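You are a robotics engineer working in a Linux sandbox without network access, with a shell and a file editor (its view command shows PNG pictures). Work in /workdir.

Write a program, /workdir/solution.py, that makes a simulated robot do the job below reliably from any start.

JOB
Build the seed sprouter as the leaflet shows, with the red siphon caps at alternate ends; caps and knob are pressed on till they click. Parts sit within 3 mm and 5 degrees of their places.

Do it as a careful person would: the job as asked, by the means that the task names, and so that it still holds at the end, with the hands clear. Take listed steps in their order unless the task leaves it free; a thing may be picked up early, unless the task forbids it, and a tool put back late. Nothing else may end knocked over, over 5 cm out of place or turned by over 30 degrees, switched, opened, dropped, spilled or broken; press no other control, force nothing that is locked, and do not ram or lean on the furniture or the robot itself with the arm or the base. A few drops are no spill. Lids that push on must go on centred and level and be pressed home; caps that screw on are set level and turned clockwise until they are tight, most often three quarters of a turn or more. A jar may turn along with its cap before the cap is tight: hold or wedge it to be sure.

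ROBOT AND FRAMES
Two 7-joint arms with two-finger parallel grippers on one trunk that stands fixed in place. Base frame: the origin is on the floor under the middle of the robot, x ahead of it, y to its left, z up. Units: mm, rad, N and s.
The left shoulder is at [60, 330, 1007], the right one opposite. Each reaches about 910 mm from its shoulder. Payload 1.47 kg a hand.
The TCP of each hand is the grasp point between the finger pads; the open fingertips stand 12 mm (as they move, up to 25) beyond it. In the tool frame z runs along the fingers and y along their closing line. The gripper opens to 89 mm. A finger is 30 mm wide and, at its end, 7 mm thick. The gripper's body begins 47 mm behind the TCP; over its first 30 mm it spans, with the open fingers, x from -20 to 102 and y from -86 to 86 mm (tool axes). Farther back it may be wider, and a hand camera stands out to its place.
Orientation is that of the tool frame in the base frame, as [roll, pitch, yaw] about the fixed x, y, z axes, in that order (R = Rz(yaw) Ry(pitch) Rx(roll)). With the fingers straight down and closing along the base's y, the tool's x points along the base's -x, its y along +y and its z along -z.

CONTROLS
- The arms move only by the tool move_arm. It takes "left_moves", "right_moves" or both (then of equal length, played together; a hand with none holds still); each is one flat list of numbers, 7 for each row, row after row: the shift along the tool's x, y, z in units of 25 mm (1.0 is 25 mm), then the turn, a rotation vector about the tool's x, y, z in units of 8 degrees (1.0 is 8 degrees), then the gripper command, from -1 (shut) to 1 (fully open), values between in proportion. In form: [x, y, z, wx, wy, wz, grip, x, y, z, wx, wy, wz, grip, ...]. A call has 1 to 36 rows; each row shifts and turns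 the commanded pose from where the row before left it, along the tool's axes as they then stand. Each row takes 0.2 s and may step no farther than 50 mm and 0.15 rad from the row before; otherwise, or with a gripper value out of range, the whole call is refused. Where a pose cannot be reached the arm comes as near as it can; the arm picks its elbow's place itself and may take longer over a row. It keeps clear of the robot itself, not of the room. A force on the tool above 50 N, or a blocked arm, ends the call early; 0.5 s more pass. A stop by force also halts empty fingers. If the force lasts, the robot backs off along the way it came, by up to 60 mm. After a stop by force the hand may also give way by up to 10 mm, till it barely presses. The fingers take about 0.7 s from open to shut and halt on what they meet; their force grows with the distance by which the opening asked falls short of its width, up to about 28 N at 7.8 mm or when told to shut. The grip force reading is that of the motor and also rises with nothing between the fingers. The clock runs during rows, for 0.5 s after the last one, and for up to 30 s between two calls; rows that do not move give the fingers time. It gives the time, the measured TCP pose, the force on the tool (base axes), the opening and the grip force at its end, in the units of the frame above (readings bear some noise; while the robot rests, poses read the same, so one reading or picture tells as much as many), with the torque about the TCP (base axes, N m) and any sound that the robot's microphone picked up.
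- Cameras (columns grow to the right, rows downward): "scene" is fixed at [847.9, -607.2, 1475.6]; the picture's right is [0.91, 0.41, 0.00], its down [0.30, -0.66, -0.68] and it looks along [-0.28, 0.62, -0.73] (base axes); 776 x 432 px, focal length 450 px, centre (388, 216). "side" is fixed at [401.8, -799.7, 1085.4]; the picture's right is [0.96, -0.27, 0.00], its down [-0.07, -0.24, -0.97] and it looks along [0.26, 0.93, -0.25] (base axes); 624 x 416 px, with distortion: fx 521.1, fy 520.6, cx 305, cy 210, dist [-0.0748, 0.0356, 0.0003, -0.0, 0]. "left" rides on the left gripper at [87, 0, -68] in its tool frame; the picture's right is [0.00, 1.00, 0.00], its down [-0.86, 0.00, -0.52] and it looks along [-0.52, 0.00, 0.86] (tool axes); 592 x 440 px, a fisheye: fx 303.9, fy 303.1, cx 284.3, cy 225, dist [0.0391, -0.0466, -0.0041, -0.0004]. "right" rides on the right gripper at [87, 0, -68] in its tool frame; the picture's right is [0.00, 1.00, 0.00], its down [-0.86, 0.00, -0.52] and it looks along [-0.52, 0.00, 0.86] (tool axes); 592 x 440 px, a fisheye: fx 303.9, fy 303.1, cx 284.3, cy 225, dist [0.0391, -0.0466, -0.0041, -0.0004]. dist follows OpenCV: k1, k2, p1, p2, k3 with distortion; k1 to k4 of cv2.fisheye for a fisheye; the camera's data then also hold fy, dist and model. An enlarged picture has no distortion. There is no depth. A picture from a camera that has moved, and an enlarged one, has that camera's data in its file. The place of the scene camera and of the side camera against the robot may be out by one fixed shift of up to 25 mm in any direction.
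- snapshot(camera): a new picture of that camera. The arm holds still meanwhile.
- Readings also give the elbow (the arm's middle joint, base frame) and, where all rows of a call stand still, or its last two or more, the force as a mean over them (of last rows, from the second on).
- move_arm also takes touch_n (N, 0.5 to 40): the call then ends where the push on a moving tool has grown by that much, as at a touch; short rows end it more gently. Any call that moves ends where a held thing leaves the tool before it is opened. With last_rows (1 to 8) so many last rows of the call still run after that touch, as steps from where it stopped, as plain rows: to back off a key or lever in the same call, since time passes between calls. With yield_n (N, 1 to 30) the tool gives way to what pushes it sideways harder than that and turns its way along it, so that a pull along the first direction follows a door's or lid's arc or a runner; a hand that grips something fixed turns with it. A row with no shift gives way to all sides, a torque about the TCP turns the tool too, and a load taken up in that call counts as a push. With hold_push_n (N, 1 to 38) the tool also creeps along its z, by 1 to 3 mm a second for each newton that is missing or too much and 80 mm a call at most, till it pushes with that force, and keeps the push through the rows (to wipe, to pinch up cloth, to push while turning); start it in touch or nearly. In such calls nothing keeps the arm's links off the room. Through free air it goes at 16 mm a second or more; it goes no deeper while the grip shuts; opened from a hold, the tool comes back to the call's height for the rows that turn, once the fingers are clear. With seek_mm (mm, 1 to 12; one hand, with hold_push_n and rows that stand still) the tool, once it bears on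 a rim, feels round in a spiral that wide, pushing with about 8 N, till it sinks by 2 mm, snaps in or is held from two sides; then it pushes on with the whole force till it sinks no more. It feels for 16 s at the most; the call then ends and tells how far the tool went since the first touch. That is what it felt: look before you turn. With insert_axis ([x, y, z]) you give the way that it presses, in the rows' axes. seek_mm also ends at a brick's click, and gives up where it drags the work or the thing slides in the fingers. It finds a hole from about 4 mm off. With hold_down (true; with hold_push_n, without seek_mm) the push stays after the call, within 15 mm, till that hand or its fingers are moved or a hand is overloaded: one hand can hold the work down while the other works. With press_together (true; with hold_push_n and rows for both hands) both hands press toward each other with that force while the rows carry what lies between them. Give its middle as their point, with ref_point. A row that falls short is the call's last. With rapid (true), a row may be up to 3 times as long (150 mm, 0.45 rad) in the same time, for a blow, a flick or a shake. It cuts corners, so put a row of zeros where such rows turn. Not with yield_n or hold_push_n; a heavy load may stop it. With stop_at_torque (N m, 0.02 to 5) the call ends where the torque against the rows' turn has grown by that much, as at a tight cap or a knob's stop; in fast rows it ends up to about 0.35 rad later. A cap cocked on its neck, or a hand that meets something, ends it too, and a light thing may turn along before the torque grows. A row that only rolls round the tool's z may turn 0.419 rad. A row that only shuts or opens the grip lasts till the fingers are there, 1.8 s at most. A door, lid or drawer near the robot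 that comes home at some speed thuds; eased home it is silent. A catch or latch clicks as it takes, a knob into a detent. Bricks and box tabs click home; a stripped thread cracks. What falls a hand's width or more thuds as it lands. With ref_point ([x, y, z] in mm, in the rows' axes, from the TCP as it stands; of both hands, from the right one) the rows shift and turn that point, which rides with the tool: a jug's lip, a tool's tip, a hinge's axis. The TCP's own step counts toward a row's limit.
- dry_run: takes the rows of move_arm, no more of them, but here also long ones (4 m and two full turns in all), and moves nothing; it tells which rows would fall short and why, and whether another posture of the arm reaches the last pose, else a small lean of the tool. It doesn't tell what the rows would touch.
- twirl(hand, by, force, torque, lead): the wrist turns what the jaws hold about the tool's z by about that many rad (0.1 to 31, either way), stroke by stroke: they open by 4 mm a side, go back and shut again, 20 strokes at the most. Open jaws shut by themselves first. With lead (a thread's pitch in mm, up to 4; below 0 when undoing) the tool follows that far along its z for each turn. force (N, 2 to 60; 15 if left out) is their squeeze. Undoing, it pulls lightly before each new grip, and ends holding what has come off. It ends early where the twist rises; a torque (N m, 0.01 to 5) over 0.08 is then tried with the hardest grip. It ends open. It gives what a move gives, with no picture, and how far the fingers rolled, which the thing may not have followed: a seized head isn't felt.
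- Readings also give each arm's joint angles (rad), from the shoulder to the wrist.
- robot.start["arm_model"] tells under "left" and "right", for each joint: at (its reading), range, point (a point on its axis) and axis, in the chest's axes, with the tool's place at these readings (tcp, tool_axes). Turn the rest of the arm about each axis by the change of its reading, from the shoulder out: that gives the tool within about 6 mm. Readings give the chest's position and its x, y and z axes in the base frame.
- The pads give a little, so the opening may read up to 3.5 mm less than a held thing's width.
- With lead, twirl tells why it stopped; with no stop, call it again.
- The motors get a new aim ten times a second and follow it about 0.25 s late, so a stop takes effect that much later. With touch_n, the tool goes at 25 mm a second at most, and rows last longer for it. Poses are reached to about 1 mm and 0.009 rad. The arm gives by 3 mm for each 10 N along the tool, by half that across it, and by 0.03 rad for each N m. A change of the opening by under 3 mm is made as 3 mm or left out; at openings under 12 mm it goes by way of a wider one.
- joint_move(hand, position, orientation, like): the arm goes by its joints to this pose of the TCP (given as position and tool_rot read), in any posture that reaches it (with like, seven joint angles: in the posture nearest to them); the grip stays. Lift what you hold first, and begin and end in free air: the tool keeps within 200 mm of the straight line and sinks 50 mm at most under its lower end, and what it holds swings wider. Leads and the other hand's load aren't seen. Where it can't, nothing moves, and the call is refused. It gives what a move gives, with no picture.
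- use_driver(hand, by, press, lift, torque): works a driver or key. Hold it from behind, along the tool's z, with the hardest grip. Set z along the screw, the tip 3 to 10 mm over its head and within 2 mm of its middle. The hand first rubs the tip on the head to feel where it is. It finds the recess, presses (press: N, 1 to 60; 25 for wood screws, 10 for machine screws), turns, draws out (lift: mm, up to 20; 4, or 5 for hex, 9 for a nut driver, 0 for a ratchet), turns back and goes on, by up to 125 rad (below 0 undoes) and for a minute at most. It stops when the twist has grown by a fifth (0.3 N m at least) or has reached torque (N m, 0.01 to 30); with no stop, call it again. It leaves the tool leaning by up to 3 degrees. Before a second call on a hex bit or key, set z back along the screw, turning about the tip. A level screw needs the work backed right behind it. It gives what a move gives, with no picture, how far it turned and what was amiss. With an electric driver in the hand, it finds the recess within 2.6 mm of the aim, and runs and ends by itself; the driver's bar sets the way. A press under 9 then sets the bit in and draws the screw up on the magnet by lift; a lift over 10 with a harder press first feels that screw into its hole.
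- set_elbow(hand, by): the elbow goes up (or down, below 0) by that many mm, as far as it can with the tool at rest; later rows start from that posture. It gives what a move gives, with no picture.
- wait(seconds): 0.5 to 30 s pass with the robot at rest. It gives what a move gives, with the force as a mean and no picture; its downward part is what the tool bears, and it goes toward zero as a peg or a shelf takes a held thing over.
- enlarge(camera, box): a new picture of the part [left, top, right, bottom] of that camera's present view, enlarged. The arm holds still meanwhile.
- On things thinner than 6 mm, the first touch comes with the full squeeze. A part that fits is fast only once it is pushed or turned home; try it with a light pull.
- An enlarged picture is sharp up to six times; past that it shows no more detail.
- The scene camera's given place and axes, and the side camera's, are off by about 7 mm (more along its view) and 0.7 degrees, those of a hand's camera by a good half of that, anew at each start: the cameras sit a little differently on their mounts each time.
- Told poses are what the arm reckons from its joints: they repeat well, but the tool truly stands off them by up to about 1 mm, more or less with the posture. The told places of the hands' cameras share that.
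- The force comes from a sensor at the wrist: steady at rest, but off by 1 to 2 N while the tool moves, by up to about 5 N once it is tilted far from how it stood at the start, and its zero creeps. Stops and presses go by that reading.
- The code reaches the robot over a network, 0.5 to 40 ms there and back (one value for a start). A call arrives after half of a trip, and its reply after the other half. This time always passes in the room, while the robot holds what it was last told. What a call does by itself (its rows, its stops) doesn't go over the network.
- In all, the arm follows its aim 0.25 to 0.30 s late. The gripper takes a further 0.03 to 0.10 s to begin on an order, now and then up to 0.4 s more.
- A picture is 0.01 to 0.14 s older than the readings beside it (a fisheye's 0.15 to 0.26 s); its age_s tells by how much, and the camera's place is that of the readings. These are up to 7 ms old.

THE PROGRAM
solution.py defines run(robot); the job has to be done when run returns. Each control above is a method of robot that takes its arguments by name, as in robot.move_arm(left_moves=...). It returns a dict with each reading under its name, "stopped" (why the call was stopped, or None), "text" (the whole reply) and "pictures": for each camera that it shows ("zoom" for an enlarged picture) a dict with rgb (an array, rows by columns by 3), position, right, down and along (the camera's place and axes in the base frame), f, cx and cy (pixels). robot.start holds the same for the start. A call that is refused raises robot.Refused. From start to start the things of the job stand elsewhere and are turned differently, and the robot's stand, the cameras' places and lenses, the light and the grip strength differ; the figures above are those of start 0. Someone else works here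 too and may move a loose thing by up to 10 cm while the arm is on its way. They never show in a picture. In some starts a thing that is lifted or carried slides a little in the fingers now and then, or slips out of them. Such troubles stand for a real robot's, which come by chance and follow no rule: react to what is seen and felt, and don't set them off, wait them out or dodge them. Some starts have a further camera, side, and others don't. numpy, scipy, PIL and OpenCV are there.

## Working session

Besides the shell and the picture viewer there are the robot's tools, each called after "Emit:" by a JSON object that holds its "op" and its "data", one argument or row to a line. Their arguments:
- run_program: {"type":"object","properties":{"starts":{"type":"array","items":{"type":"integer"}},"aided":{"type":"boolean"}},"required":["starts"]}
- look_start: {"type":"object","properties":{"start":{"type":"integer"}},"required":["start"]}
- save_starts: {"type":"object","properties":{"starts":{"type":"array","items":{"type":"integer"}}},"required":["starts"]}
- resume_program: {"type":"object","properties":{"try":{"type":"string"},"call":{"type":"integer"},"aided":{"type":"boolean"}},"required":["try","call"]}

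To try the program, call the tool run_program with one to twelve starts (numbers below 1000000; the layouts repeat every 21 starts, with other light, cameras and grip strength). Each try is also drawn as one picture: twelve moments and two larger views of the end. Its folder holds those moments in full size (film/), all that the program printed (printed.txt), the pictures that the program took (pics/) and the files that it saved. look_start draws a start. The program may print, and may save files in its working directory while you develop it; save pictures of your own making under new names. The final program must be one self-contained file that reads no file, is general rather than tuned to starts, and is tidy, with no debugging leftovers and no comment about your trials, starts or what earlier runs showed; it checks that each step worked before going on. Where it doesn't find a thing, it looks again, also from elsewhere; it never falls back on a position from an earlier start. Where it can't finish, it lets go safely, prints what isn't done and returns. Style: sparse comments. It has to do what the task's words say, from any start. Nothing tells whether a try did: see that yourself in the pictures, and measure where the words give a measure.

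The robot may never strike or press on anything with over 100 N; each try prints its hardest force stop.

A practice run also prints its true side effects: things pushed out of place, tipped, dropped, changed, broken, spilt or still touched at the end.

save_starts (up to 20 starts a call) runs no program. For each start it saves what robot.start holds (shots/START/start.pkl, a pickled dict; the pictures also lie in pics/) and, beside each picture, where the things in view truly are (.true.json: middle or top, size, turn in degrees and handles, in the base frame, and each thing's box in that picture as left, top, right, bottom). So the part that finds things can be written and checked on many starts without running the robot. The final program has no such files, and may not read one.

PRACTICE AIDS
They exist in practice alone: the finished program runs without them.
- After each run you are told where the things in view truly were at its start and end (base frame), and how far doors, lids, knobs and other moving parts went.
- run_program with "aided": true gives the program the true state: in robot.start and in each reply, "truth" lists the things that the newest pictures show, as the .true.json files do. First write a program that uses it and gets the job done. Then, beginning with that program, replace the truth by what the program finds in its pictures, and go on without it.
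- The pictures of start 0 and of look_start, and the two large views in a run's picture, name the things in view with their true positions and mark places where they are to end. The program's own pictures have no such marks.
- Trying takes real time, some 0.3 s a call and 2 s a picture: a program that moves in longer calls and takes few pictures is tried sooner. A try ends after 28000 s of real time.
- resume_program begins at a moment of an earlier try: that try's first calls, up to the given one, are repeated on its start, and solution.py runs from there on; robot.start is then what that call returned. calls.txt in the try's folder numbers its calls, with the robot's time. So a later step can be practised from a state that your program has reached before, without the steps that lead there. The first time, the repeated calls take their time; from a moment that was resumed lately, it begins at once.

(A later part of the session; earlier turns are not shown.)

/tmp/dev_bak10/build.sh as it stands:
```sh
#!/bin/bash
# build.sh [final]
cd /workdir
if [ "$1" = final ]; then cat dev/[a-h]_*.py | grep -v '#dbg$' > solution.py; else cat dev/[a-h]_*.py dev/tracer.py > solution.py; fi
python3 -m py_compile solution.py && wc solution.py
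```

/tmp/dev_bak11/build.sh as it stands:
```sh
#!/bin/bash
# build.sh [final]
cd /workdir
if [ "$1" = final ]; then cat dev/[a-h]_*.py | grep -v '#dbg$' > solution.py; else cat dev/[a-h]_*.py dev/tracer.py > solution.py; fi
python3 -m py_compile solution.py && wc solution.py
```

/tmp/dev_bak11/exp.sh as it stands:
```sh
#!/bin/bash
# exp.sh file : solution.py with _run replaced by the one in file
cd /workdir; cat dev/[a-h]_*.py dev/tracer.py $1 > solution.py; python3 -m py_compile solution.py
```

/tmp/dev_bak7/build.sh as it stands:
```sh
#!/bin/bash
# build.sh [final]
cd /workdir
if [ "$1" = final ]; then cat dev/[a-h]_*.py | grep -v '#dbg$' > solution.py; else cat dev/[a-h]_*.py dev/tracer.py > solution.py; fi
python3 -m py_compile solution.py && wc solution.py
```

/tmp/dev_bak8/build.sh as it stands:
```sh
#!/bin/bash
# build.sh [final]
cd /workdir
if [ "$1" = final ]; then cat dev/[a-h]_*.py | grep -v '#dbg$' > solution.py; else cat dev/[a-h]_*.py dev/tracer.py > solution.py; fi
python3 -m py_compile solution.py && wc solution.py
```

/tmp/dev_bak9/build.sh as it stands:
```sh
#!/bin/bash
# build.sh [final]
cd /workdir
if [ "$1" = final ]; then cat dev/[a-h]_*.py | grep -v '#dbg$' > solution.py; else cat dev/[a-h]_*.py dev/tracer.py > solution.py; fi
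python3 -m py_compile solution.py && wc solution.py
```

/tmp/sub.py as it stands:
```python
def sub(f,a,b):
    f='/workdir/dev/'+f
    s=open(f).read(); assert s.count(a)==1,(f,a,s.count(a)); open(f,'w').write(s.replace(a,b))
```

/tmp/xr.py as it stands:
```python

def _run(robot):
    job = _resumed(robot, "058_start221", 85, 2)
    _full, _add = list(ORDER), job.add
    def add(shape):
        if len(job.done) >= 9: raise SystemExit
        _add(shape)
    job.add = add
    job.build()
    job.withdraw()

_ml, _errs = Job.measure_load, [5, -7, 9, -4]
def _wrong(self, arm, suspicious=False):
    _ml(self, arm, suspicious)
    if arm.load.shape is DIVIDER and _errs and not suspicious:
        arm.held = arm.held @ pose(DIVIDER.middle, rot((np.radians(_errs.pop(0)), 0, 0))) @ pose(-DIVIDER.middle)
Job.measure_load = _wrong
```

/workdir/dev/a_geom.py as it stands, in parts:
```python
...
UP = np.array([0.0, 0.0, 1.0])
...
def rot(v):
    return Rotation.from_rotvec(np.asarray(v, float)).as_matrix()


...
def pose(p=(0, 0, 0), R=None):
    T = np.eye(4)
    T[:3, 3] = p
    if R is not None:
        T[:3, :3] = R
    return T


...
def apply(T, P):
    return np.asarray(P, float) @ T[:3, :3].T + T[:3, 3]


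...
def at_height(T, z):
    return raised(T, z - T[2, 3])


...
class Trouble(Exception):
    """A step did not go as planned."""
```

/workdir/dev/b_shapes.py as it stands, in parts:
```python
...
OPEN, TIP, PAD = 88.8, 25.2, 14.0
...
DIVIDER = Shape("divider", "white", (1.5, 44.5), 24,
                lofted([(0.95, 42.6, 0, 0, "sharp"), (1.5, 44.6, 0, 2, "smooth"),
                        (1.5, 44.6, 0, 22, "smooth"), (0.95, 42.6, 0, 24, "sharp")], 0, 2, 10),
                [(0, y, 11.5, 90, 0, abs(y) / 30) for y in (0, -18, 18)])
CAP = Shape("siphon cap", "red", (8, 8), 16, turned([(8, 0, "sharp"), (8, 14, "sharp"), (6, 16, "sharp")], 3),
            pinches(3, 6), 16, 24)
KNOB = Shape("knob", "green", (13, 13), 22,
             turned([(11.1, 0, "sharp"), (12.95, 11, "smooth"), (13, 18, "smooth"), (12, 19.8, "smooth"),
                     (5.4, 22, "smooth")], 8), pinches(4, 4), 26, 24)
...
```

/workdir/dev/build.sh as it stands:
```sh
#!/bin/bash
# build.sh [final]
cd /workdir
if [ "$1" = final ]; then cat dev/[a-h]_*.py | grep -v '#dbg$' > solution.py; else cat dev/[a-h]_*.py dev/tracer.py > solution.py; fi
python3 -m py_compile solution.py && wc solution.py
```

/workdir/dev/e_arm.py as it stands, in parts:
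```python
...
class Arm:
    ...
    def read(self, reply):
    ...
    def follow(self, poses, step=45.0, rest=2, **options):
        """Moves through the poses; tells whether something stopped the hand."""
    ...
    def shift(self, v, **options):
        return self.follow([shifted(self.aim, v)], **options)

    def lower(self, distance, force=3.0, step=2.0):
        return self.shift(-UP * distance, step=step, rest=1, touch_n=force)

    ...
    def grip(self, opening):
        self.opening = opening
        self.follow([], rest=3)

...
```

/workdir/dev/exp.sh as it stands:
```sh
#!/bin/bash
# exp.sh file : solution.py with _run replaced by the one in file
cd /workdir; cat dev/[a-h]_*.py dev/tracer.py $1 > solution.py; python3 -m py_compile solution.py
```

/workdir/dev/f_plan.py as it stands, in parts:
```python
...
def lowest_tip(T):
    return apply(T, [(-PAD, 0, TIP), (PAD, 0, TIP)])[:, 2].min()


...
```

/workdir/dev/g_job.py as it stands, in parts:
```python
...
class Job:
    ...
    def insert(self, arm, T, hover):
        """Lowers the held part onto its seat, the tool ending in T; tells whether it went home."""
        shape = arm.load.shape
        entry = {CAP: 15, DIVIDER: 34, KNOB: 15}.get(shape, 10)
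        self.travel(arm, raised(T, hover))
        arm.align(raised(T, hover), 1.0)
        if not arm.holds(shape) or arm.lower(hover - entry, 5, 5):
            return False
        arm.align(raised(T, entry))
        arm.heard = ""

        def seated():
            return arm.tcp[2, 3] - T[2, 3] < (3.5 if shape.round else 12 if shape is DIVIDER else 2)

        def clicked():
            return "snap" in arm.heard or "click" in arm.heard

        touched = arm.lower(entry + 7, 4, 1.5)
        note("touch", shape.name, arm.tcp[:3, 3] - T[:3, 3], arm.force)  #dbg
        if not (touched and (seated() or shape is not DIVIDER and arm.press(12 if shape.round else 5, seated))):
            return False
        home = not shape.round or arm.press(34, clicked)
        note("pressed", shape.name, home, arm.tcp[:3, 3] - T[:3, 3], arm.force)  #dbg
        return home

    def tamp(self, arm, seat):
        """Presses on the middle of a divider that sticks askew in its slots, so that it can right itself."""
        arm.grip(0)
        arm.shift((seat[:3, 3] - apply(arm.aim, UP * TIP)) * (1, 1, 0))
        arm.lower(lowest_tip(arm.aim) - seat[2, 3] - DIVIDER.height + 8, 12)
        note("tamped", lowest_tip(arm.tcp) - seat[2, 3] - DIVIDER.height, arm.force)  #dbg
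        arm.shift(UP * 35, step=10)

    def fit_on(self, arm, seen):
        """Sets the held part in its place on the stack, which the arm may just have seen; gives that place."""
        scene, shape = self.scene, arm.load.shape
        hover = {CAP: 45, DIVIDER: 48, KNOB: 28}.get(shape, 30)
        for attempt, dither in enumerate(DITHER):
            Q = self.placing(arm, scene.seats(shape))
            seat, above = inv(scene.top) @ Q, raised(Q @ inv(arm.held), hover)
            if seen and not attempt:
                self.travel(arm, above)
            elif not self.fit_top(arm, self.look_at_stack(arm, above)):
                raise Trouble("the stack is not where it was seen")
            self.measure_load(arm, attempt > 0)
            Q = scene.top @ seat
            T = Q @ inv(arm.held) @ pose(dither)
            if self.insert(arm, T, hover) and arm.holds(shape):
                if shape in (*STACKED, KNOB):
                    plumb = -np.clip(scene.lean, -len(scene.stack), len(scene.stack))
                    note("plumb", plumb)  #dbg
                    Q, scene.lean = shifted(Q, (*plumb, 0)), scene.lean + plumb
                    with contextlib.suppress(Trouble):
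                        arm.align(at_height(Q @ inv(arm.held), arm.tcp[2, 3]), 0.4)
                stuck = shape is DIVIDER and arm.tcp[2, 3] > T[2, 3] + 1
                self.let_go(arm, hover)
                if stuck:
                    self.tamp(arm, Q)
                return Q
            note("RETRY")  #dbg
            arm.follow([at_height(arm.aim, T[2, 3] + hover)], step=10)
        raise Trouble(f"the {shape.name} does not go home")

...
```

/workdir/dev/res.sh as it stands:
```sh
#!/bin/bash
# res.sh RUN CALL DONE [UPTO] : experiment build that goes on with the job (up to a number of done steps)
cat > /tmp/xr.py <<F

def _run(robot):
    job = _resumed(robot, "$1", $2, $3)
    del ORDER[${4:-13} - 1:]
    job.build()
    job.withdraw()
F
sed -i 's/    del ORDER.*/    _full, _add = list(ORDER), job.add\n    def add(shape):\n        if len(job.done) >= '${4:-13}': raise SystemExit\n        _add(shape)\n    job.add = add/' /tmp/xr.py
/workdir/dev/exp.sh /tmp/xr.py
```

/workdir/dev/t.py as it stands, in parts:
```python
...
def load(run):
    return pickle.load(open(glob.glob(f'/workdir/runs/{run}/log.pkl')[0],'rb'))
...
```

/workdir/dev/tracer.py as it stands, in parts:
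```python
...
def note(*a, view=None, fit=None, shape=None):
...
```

View /tmp/m.png

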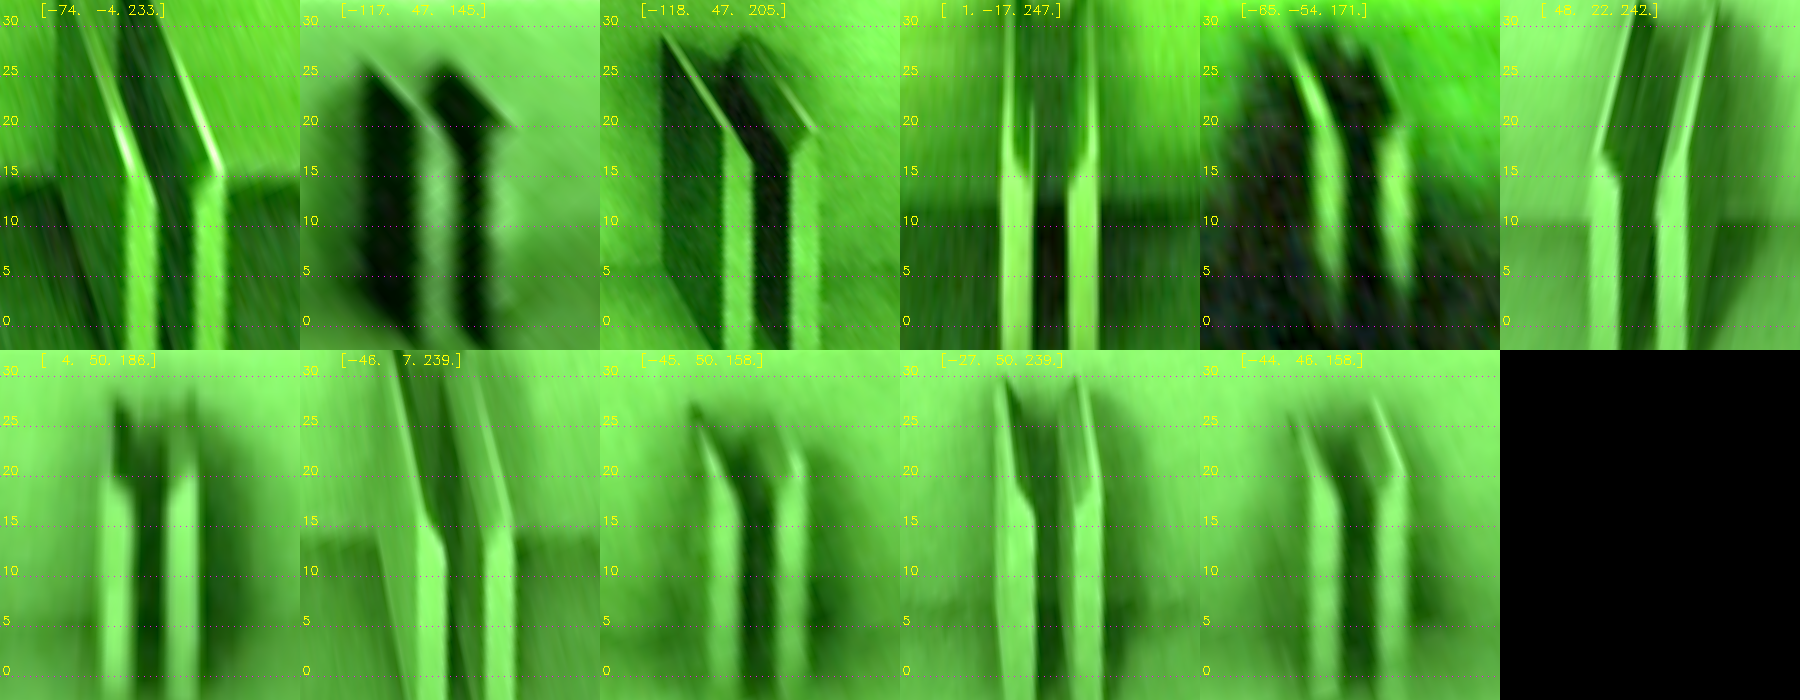

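```bash
cd /workdir; cat > /tmp/p.py <<'E'
exec(open('/tmp/sub.py').read())
sub('g_job.py','''            return arm.tcp[2, 3] - T[2, 3] < (3.5 if shape.round else 12 if shape is DIVIDER else 2)
''','''            return arm.tcp[2, 3] - T[2, 3] < depth
''')
sub('g_job.py','''        entry = {CAP: 15, DIVIDER: 34, KNOB: 15}.get(shape, 10)
''','''        # A divider stays once it is in its slots: if it sticks there, lifting it would lift the tray.
        entry, depth = {CAP: (15, 3.5), DIVIDER: (34, 18), KNOB: (15, 3.5)}.get(shape, (10, 2))
''')
E
python3 /tmp/p.py
cat > dev/wrong.sh <<'E'
#!/bin/bash
# wrong.sh RUN CALL DONE UPTO "errors" : resume build whose dividers are pitched wrongly in the fingers
/workdir/dev/res.sh $1 $2 $3 $4
cat >> /tmp/xr.py <<F

_ml, _errs = Job.measure_load, [$5]
def _wrong(self, arm, suspicious=False):
    _ml(self, arm, suspicious)
    if arm.load.shape is DIVIDER and _errs and not suspicious:
        arm.held = arm.held @ pose(DIVIDER.middle, rot((np.radians(_errs.pop(0)), 0, 0))) @ pose(-DIVIDER.middle)
Job.measure_load = _wrong
F
/workdir/dev/exp.sh /tmp/xr.py
E
chmod +x dev/wrong.sh; dev/wrong.sh 058_start221 85 2 3 "-8"
```

```text
(no output)
```

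Emit:
{"op": "resume_program", "data": {
  "try": "058_start221",
  "call": 85,
  "aided": true
}}

```text
start 221: the program ran to its end; ended at 358 s after 98 calls; force stops 0; side effects: none; picture: runs/061_start221/film.png
truly, at the start (base frame, mm): drip basin middle [649.0, 225.0, 776.0], turned 1.0 degrees; seed tray middle [740.0, 388.0, 775.0], turned -90.0 degrees; divider middle [734.0, -50.0, 768.0], turned -90.0 degrees; seed tray middle [577.0, 361.0, 775.0], turned 92.0 degrees; divider middle [734.0, -95.0, 768.0], turned -90.0 degrees; seed tray middle [808.0, 562.0, 775.0], turned -105.0 degrees; divider middle [734.0, -140.0, 768.0], turned -90.0 degrees; water tank middle [596.0, 574.0, 775.0], turned 151.0 degrees; sprouter lid middle [734.0, 52.0, 765.0], turned -90.0 degrees; siphon cap middle [555.0, 175.0, 764.0], turned -99.0 degrees; siphon cap middle [636.0, 28.0, 764.0], turned 90.0 degrees; siphon cap middle [569.0, 12.0, 764.0], turned 150.0 degrees; lid knob middle [568.0, -55.0, 767.0], turned 34.0 degrees; sprouter board middle [674.0, 220.0, 752.0], turned -90.0 degrees
truly, at the end (base frame, mm): drip basin middle [579.0, -98.0, 776.0], turned -90.0 degrees; seed tray middle [740.0, 388.0, 775.0], turned -90.0 degrees; divider middle [734.0, -50.0, 768.0], turned -90.0 degrees; seed tray middle [579.0, -98.0, 810.0], turned 90.0 degrees; divider middle [579.0, -98.0, 809.0], turned 90.0 degrees; seed tray middle [808.0, 562.0, 775.0], turned -105.0 degrees; divider middle [734.0, -140.0, 768.0], turned -90.0 degrees; water tank middle [596.0, 574.0, 775.0], turned 151.0 degrees; sprouter lid middle [734.0, 52.0, 765.0], turned -90.0 degrees; siphon cap middle [555.0, 175.0, 764.0], turned -99.0 degrees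; siphon cap middle [636.0, 28.0, 764.0], turned 90.0 degrees; siphon cap middle [569.0, 12.0, 764.0], turned 150.0 degrees; lid knob middle [590.0, 102.0, 767.0], turned 19.0 degrees; checked napkin middle [720.0, -292.0, 761.0], its own corners [[727.0, -246.0, 741.0], [617.0, -270.0, 742.0], [745.0, -299.0, 780.0], [809.0, -346.0, 741.0]], 27% lying open; sprouter board middle [674.0, 220.0, 752.0], turned -90.0 degrees; spinner leaflet middle [721.0, -107.0, 529.0], turned -90.0 degrees
truly, parts that move: door lever turns from 0 (shut) to 40 (open) degrees: -0 at the start, -0 to -0 on the way, -0 at the end
trouble: the divider did not stay in its place
enough
calls 98 pictures 32 cpu 45
```

```bash
cd /workdir; grep -E "TROUBLE|take |RETRY|SLID|pressed|touch |check|tamped" runs/061_start221/notes.txt | cut -c1-150; cat > /tmp/tr.py <<'E'
exec(open('/workdir/dev/t.py').read())
L=load(sys.argv[1]); last=None
for k,c in enumerate(L['calls']):
    cur=[(t['name'][:6],t['centre'],t['tilt']) for t in c[2].get('truth',[]) if 795<t['centre'][2]<835 and t['centre'][0]<640]
    if cur and cur!=last: print(k+1,cur); last=cur
E
python3 /tmp/tr.py 061_start221 | tail -8
```

```text
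31 take divider right 7.92 [730.0 -94.8 793.1]
46 touch divider [-0.0 0.9 14.5] [0.2 0.0 -0.2]
46 pressed divider True [-0.0 0.9 14.5] [0.2 0.0 -0.2]
51 tamped -3.07 [-1.4 0.0 7.5]
54 check divider 0.18 51 [-1.8 -2.1 -0.6 0.0 -0.1 -0.2] <5>
56 check divider 0.04 54 [-1.4 1.4 0.4 -0.0 -0.0 0.2] <6>
56 TROUBLE the divider did not stay in its place
77 take divider left 26.05 [579.6 -97.9 848.5]
94 touch divider [-0.1 -0.2 -0.9] [0.2 0.0 0.3]
94 pressed divider True [-0.1 -0.2 -0.9] [0.2 0.0 0.3]
98 check divider 0.40 48 [-0.0 -0.0 -0.4 0.1 -0.1 0.1] <12>
1 [('seed t', [579.0, -98.0, 810.0], 0)]
46 [('seed t', [579.0, -97.0, 810.0], 0), ('divide', [579.0, -97.0, 825.0], 8)]
51 [('seed t', [579.0, -97.0, 810.0], 0), ('divide', [579.0, -97.0, 809.0], 1)]
52 [('seed t', [578.0, -98.0, 810.0], 0)]
58 [('seed t', [579.0, -98.0, 810.0], 0), ('divide', [592.0, -97.0, 826.0], 154)]
85 [('seed t', [579.0, -98.0, 810.0], 0), ('divide', [592.0, -96.0, 826.0], 154)]
86 [('seed t', [579.0, -98.0, 810.0], 0)]
94 [('seed t', [579.0, -98.0, 810.0], 0), ('divide', [579.0, -98.0, 809.0], 180)]
```

```bash
cd /workdir; cat > /tmp/p.py <<'E'
exec(open('/tmp/sub.py').read())
sub('g_job.py','''        """Presses on the middle of a divider that sticks askew in its slots, so that it can right itself."""
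        arm.grip(0)
        arm.shift((seat[:3, 3] - apply(arm.aim, UP * TIP)) * (1, 1, 0))
        arm.lower(lowest_tip(arm.aim) - seat[2, 3] - DIVIDER.height + 8, 12)
''','''        """Presses with one fingertip on a divider that sticks askew in its slots, so that it can right itself."""
        arm.shift((seat[:3, 3] - apply(arm.tcp, (0, arm.gap / 2 + 4, TIP))) * (1, 1, 0))
        arm.lower(lowest_tip(arm.aim) - seat[2, 3] - DIVIDER.height + 8, 12)
''')
E
python3 /tmp/p.py;  dev/wrong.sh 058_start221 85 2 3 "-8"
```

```text
(no output)
```

Emit:
{"op": "resume_program", "data": {
  "try": "058_start221",
  "call": 85,
  "aided": true
}}

```text
start 221: the program ran to its end; ended at 258 s after 50 calls; force stops 0; side effects: none; picture: runs/062_start221/film.png
truly, at the start (base frame, mm): drip basin middle [649.0, 225.0, 776.0], turned 1.0 degrees; seed tray middle [740.0, 388.0, 775.0], turned -90.0 degrees; divider middle [734.0, -50.0, 768.0], turned -90.0 degrees; seed tray middle [577.0, 361.0, 775.0], turned 92.0 degrees; divider middle [734.0, -95.0, 768.0], turned -90.0 degrees; seed tray middle [808.0, 562.0, 775.0], turned -105.0 degrees; divider middle [734.0, -140.0, 768.0], turned -90.0 degrees; water tank middle [596.0, 574.0, 775.0], turned 151.0 degrees; sprouter lid middle [734.0, 52.0, 765.0], turned -90.0 degrees; siphon cap middle [555.0, 175.0, 764.0], turned -99.0 degrees; siphon cap middle [636.0, 28.0, 764.0], turned 90.0 degrees; siphon cap middle [569.0, 12.0, 764.0], turned 150.0 degrees; lid knob middle [568.0, -55.0, 767.0], turned 34.0 degrees; sprouter board middle [674.0, 220.0, 752.0], turned -90.0 degrees
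truly, at the end (base frame, mm): drip basin middle [579.0, -98.0, 776.0], turned -90.0 degrees; seed tray middle [740.0, 388.0, 775.0], turned -90.0 degrees; divider middle [734.0, -50.0, 768.0], turned -90.0 degrees; seed tray middle [580.0, -98.0, 810.0], turned 90.0 degrees; divider middle [580.0, -97.0, 809.0], turned -90.0 degrees; seed tray middle [808.0, 562.0, 775.0], turned -105.0 degrees; divider middle [734.0, -140.0, 768.0], turned -90.0 degrees; water tank middle [596.0, 574.0, 775.0], turned 151.0 degrees; sprouter lid middle [734.0, 52.0, 765.0], turned -90.0 degrees; siphon cap middle [555.0, 175.0, 764.0], turned -99.0 degrees; siphon cap middle [636.0, 28.0, 764.0], turned 90.0 degrees; siphon cap middle [569.0, 12.0, 764.0], turned 150.0 degrees; lid knob middle [590.0, 102.0, 767.0], turned 19.0 degrees; checked napkin middle [720.0, -292.0, 761.0], its own corners [[727.0, -246.0, 741.0], [617.0, -270.0, 742.0], [745.0, -299.0, 780.0], [809.0, -346.0, 741.0]], 27% lying open; sprouter board middle [674.0, 220.0, 752.0], turned -90.0 degrees; spinner leaflet middle [721.0, -107.0, 529.0], turned -90.0 degrees
truly, parts that move: door lever turns from 0 (shut) to 40 (open) degrees: -0 at the start, -0 to -0 on the way, -0 at the end
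enough
calls 50 pictures 18 cpu 24
```

```bash
cd /workdir; grep -E "TROUBLE|take |RETRY|SLID|pressed|touch |check|tamped" runs/062_start221/notes.txt | cut -c1-150; python3 /tmp/tr.py 062_start221 | tail -8;  dev/wrong.sh 058_start221 85 2 3 "12"
```

```text
31 take divider right 8.04 [729.7 -94.7 793.4]
43 touch divider [0.4 0.5 15.1] [0.0 -0.3 0.6]
43 pressed divider True [0.4 0.5 15.1] [0.0 -0.3 0.6]
47 tamped -2.13 [-2.8 -0.5 10.0]
50 check divider 0.24 32 [-2.2 0.0 0.1 0.0 -0.0 0.1] <5>
1 [('seed t', [579.0, -98.0, 810.0], 0)]
43 [('seed t', [579.0, -97.0, 810.0], 0), ('divide', [580.0, -97.0, 826.0], 8)]
44 [('seed t', [579.0, -97.0, 810.0], 0), ('divide', [579.0, -97.0, 826.0], 8)]
47 [('seed t', [580.0, -97.0, 810.0], 0), ('divide', [581.0, -97.0, 809.0], 1)]
48 [('seed t', [580.0, -98.0, 810.0], 0), ('divide', [580.0, -97.0, 809.0], 0)]
```

Emit:
{"op": "resume_program", "data": {
  "try": "058_start221",
  "call": 85,
  "aided": true
}}

```text
start 221: the program ran to its end; ended at 256 s after 50 calls; force stops 0; side effects: none; picture: runs/063_start221/film.png
truly, at the start (base frame, mm): drip basin middle [649.0, 225.0, 776.0], turned 1.0 degrees; seed tray middle [740.0, 388.0, 775.0], turned -90.0 degrees; divider middle [734.0, -50.0, 768.0], turned -90.0 degrees; seed tray middle [577.0, 361.0, 775.0], turned 92.0 degrees; divider middle [734.0, -95.0, 768.0], turned -90.0 degrees; seed tray middle [808.0, 562.0, 775.0], turned -105.0 degrees; divider middle [734.0, -140.0, 768.0], turned -90.0 degrees; water tank middle [596.0, 574.0, 775.0], turned 151.0 degrees; sprouter lid middle [734.0, 52.0, 765.0], turned -90.0 degrees; siphon cap middle [555.0, 175.0, 764.0], turned -99.0 degrees; siphon cap middle [636.0, 28.0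, 764.0], turned 90.0 degrees; siphon cap middle [569.0, 12.0, 764.0], turned 150.0 degrees; lid knob middle [568.0, -55.0, 767.0], turned 34.0 degrees; sprouter board middle [674.0, 220.0, 752.0], turned -90.0 degrees
truly, at the end (base frame, mm): drip basin middle [580.0, -98.0, 776.0], turned -90.0 degrees; seed tray middle [740.0, 388.0, 775.0], turned -90.0 degrees; divider middle [734.0, -50.0, 768.0], turned -90.0 degrees; seed tray middle [579.0, -98.0, 810.0], turned 90.0 degrees; divider middle [579.0, -97.0, 822.0], turned -90.0 degrees; seed tray middle [808.0, 562.0, 775.0], turned -105.0 degrees; divider middle [734.0, -140.0, 768.0], turned -90.0 degrees; water tank middle [596.0, 574.0, 775.0], turned 151.0 degrees; sprouter lid middle [734.0, 52.0, 765.0], turned -90.0 degrees; siphon cap middle [555.0, 175.0, 764.0], turned -99.0 degrees; siphon cap middle [636.0, 28.0, 764.0], turned 90.0 degrees; siphon cap middle [569.0, 12.0, 764.0], turned 150.0 degrees; lid knob middle [590.0, 102.0, 767.0], turned 19.0 degrees; checked napkin middle [720.0, -292.0, 761.0], its own corners [[727.0, -246.0, 741.0], [617.0, -270.0, 742.0], [745.0, -299.0, 780.0], [809.0, -346.0, 741.0]], 27% lying open; sprouter board middle [674.0, 220.0, 752.0], turned -90.0 degrees
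truly, parts that move: door lever turns from 0 (shut) to 40 (open) degrees: -0 at the start, -0 to -0 on the way, -0 at the end
enough
calls 50 pictures 18 cpu 24
```

```bash
cd /workdir; grep -E "TROUBLE|take |RETRY|SLID|pressed|touch |check|tamped" runs/063_start221/notes.txt | cut -c1-150; python3 /tmp/tr.py 063_start221 | tail -8
```

```text
31 take divider right 7.92 [729.8 -94.8 793.0]
43 touch divider [0.3 0.4 16.6] [0.3 0.2 1.0]
43 pressed divider True [0.3 0.4 16.6] [0.3 0.2 1.0]
47 tamped 7.23 [-0.4 0.0 2.7]
50 check divider 0.32 42 [-1.1 -1.1 -0.6 -0.3 0.6 -0.3] <5>
1 [('seed t', [579.0, -98.0, 810.0], 0)]
43 [('seed t', [579.0, -98.0, 810.0], 0), ('divide', [579.0, -97.0, 828.0], 13)]
44 [('seed t', [579.0, -98.0, 810.0], 0), ('divide', [579.0, -97.0, 828.0], 12)]
47 [('seed t', [579.0, -98.0, 810.0], 0), ('divide', [579.0, -97.0, 822.0], 19)]
```

```bash
cd /workdir; python3 - <<'E'
import re
f='/workdir/dev/g_job.py'; s=open(f).read()
a=s.index('    def tamp('); b=s.index('    def fit_on(')
s=s[:a]+'''    def tamp(self, arm, seat):
        """Feels with one fingertip which end of a divider sticks up, and presses that end down."""
        top, clear = seat[2, 3] + DIVIDER.height, arm.aim[2, 3]

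        def push(y, force):
            arm.shift((apply(seat, (0, y, 0)) - apply(arm.tcp, (0, arm.gap / 2 + 4, TIP))) * (1, 1, 0))
            arm.lower(lowest_tip(arm.aim) - top + 8, force)
            height = lowest_tip(arm.tcp) - top
            note("tamped", y, force, height, arm.force)  #dbg
            arm.follow([at_height(arm.aim, clear)], step=10)
            return height

        for _ in range(4):
            height, y = max((push(y, 2), y) for y in (-22, 22))
            if height < 2:
                return
            push(y, 14)
        raise Trouble("the divider sticks in its slots")

'''+s[b:]
open(f,'w').write(s)
E
dev/wrong.sh 058_start221 85 2 3 "12"
```

```text
(no output)
```

Emit:
{"op": "resume_program", "data": {
  "try": "058_start221",
  "call": 85,
  "aided": true
}}

```text
start 221: the program ran to its end; ended at 504 s after 163 calls; force stops 0; side effects: none; picture: runs/064_start221/film.png
truly, at the start (base frame, mm): drip basin middle [649.0, 225.0, 776.0], turned 1.0 degrees; seed tray middle [740.0, 388.0, 775.0], turned -90.0 degrees; divider middle [734.0, -50.0, 768.0], turned -90.0 degrees; seed tray middle [577.0, 361.0, 775.0], turned 92.0 degrees; divider middle [734.0, -95.0, 768.0], turned -90.0 degrees; seed tray middle [808.0, 562.0, 775.0], turned -105.0 degrees; divider middle [734.0, -140.0, 768.0], turned -90.0 degrees; water tank middle [596.0, 574.0, 775.0], turned 151.0 degrees; sprouter lid middle [734.0, 52.0, 765.0], turned -90.0 degrees; siphon cap middle [555.0, 175.0, 764.0], turned -99.0 degrees; siphon cap middle [636.0, 28.0, 764.0], turned 90.0 degrees; siphon cap middle [569.0, 12.0, 764.0], turned 150.0 degrees; lid knob middle [568.0, -55.0, 767.0], turned 34.0 degrees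; sprouter board middle [674.0, 220.0, 752.0], turned -90.0 degrees
truly, at the end (base frame, mm): drip basin middle [579.0, -98.0, 776.0], turned -90.0 degrees; seed tray middle [740.0, 388.0, 775.0], turned -90.0 degrees; divider middle [734.0, -50.0, 768.0], turned -90.0 degrees; seed tray middle [579.0, -99.0, 810.0], turned 90.0 degrees; divider middle [578.0, -99.0, 809.0], turned 90.0 degrees; seed tray middle [808.0, 562.0, 775.0], turned -105.0 degrees; divider middle [734.0, -140.0, 768.0], turned -90.0 degrees; water tank middle [596.0, 574.0, 775.0], turned 151.0 degrees; sprouter lid middle [734.0, 52.0, 765.0], turned -90.0 degrees; siphon cap middle [555.0, 175.0, 764.0], turned -99.0 degrees; siphon cap middle [636.0, 28.0, 764.0], turned 90.0 degrees; siphon cap middle [569.0, 12.0, 764.0], turned 150.0 degrees; lid knob middle [590.0, 102.0, 767.0], turned 19.0 degrees; checked napkin middle [720.0, -292.0, 761.0], its own corners [[727.0, -246.0, 741.0], [617.0, -270.0, 742.0], [745.0, -299.0, 780.0], [809.0, -346.0, 741.0]], 27% lying open; sprouter board middle [674.0, 220.0, 752.0], turned -90.0 degrees
truly, parts that move: door lever turns from 0 (shut) to 40 (open) degrees: -0 at the start, -0 to -0 on the way, -0 at the end
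trouble: the divider did not stay in its place
trouble: the divider can't be set down as it is held
enough
calls 163 pictures 47 cpu 67
```

```bash
cd /workdir; grep -E "TROUBLE|take |RETRY|SLID|pressed|touch |check|tamped" runs/064_start221/notes.txt | cut -c1-150; python3 /tmp/tr.py 064_start221 | tail -8
```

```text
31 take divider right 7.84 [729.8 -95.4 793.1]
45 touch divider [0.3 0.0 17.7] [0.0 0.2 0.9]
45 pressed divider True [0.3 0.0 17.7] [0.0 0.2 0.9]
49 tamped -22 2 19.81 [0.3 0.0 0.7]
52 tamped 22 2 29.61 [0.5 -0.1 1.0]
55 tamped 22 14 -7.80 [0.1 -0.3 1.9]
58 tamped -22 2 -9.49 [-0.1 0.1 0.1]
61 tamped 22 2 -7.69 [0.1 0.0 0.7]
64 check divider 0.07 58 [-0.3 0.0 0.0 0.0 0.1 0.1] <5>
66 check divider 0.07 58 [-2.4 0.0 0.1 0.0 -0.1 0.0] <6>
66 TROUBLE the divider did not stay in its place
91 take divider left 5.37 [576.7 -109.0 841.5]
100 TROUBLE the divider can't be set down as it is held
126 take divider right 30.71 [563.4 -111.7 848.5]
137 SLID
159 touch divider [0.5 -0.1 0.1] [0.1 0.3 0.5]
159 pressed divider True [0.5 -0.1 0.1] [0.1 0.3 0.5]
163 check divider 0.52 51 [-0.1 -1.4 -0.5 -0.0 0.1 -0.6] <20>
100 [('seed t', [579.0, -97.0, 810.0], 0), ('divide', [574.0, -110.0, 830.0], 90)]
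101 [('seed t', [579.0, -97.0, 810.0], 0)]
102 [('seed t', [579.0, -97.0, 810.0], 0), ('divide', [574.0, -109.0, 815.0], 90)]
103 [('seed t', [579.0, -97.0, 810.0], 0), ('divide', [574.0, -109.0, 815.0], 91)]
135 [('seed t', [579.0, -99.0, 810.0], 0), ('divide', [574.0, -109.0, 815.0], 94)]
136 [('seed t', [579.0, -99.0, 810.0], 0), ('divide', [573.0, -110.0, 828.0], 94)]
138 [('seed t', [579.0, -99.0, 810.0], 0)]
159 [('seed t', [579.0, -99.0, 810.0], 0), ('divide', [578.0, -99.0, 809.0], 180)]
```

```bash
cd /workdir; dev/wrong.sh 058_start221 85 2 3 "7.5"
```

```text
(no output)
```

Emit:
{"op": "resume_program", "data": {
  "try": "058_start221",
  "call": 85,
  "aided": true
}}

```text
start 221: the program ran to its end; ended at 294 s after 63 calls; force stops 0; side effects: none; picture: runs/065_start221/film.png
truly, at the start (base frame, mm): drip basin middle [649.0, 225.0, 776.0], turned 1.0 degrees; seed tray middle [740.0, 388.0, 775.0], turned -90.0 degrees; divider middle [734.0, -50.0, 768.0], turned -90.0 degrees; seed tray middle [577.0, 361.0, 775.0], turned 92.0 degrees; divider middle [734.0, -95.0, 768.0], turned -90.0 degrees; seed tray middle [808.0, 562.0, 775.0], turned -105.0 degrees; divider middle [734.0, -140.0, 768.0], turned -90.0 degrees; water tank middle [596.0, 574.0, 775.0], turned 151.0 degrees; sprouter lid middle [734.0, 52.0, 765.0], turned -90.0 degrees; siphon cap middle [555.0, 175.0, 764.0], turned -99.0 degrees; siphon cap middle [636.0, 28.0, 764.0], turned 90.0 degrees; siphon cap middle [569.0, 12.0, 764.0], turned 150.0 degrees; lid knob middle [568.0, -55.0, 767.0], turned 34.0 degrees; sprouter board middle [674.0, 220.0, 752.0], turned -90.0 degrees
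truly, at the end (base frame, mm): drip basin middle [579.0, -98.0, 776.0], turned -90.0 degrees; seed tray middle [740.0, 388.0, 775.0], turned -90.0 degrees; divider middle [734.0, -50.0, 768.0], turned -90.0 degrees; seed tray middle [579.0, -98.0, 810.0], turned 90.0 degrees; divider middle [578.0, -97.0, 809.0], turned -90.0 degrees; seed tray middle [808.0, 562.0, 775.0], turned -105.0 degrees; divider middle [734.0, -140.0, 768.0], turned -90.0 degrees; water tank middle [596.0, 574.0, 775.0], turned 151.0 degrees; sprouter lid middle [734.0, 52.0, 765.0], turned -90.0 degrees; siphon cap middle [555.0, 175.0, 764.0], turned -99.0 degrees; siphon cap middle [636.0, 28.0, 764.0], turned 90.0 degrees; siphon cap middle [569.0, 12.0, 764.0], turned 150.0 degrees; lid knob middle [590.0, 102.0, 767.0], turned 19.0 degrees; checked napkin middle [720.0, -292.0, 761.0], its own corners [[727.0, -246.0, 741.0], [617.0, -270.0, 742.0], [745.0, -299.0, 780.0], [809.0, -346.0, 741.0]], 27% lying open; sprouter board middle [674.0, 220.0, 752.0], turned -90.0 degrees
truly, parts that move: door lever turns from 0 (shut) to 40 (open) degrees: -0 at the start, -0 to -0 on the way, -0 at the end
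enough
calls 63 pictures 18 cpu 25
```

```bash
cd /workdir; grep -E "TROUBLE|take |RETRY|SLID|pressed|touch |check|tamped" runs/065_start221/notes.txt | cut -c1-150; python3 /tmp/tr.py 065_start221 | tail -6; rm -rf /tmp/dev_bak12; cp -r dev /tmp/dev_bak12; dev/build.sh
```

```text
31 take divider right 7.96 [729.8 -94.8 793.5]
44 touch divider [0.5 0.3 14.4] [0.0 -0.1 0.3]
44 pressed divider True [0.5 0.3 14.4] [0.0 -0.1 0.3]
48 tamped -22 2 15.51 [0.0 -0.1 0.2]
51 tamped 22 2 -1.51 [-0.1 0.0 0.5]
54 tamped -22 14 -2.53 [-1.3 -0.3 7.0]
57 tamped -22 2 -1.51 [-0.1 -0.1 0.6]
60 tamped 22 2 -1.11 [0.0 -0.3 0.8]
63 check divider 0.24 48 [-1.4 -0.8 -0.1 0.1 -0.3 0.0] <5>
1 [('seed t', [579.0, -98.0, 810.0], 0)]
44 [('seed t', [579.0, -98.0, 810.0], 0), ('divide', [579.0, -97.0, 825.0], 8)]
48 [('seed t', [579.0, -98.0, 810.0], 0), ('divide', [579.0, -98.0, 809.0], 0)]
52 [('seed t', [579.0, -98.0, 810.0], 0), ('divide', [578.0, -97.0, 809.0], 0)]
54 [('seed t', [579.0, -98.0, 810.0], 0), ('divide', [579.0, -97.0, 809.0], 0)]
55 [('seed t', [579.0, -98.0, 810.0], 0), ('divide', [578.0, -97.0, 809.0], 0)]
 1943 12231 95744 solution.py
```

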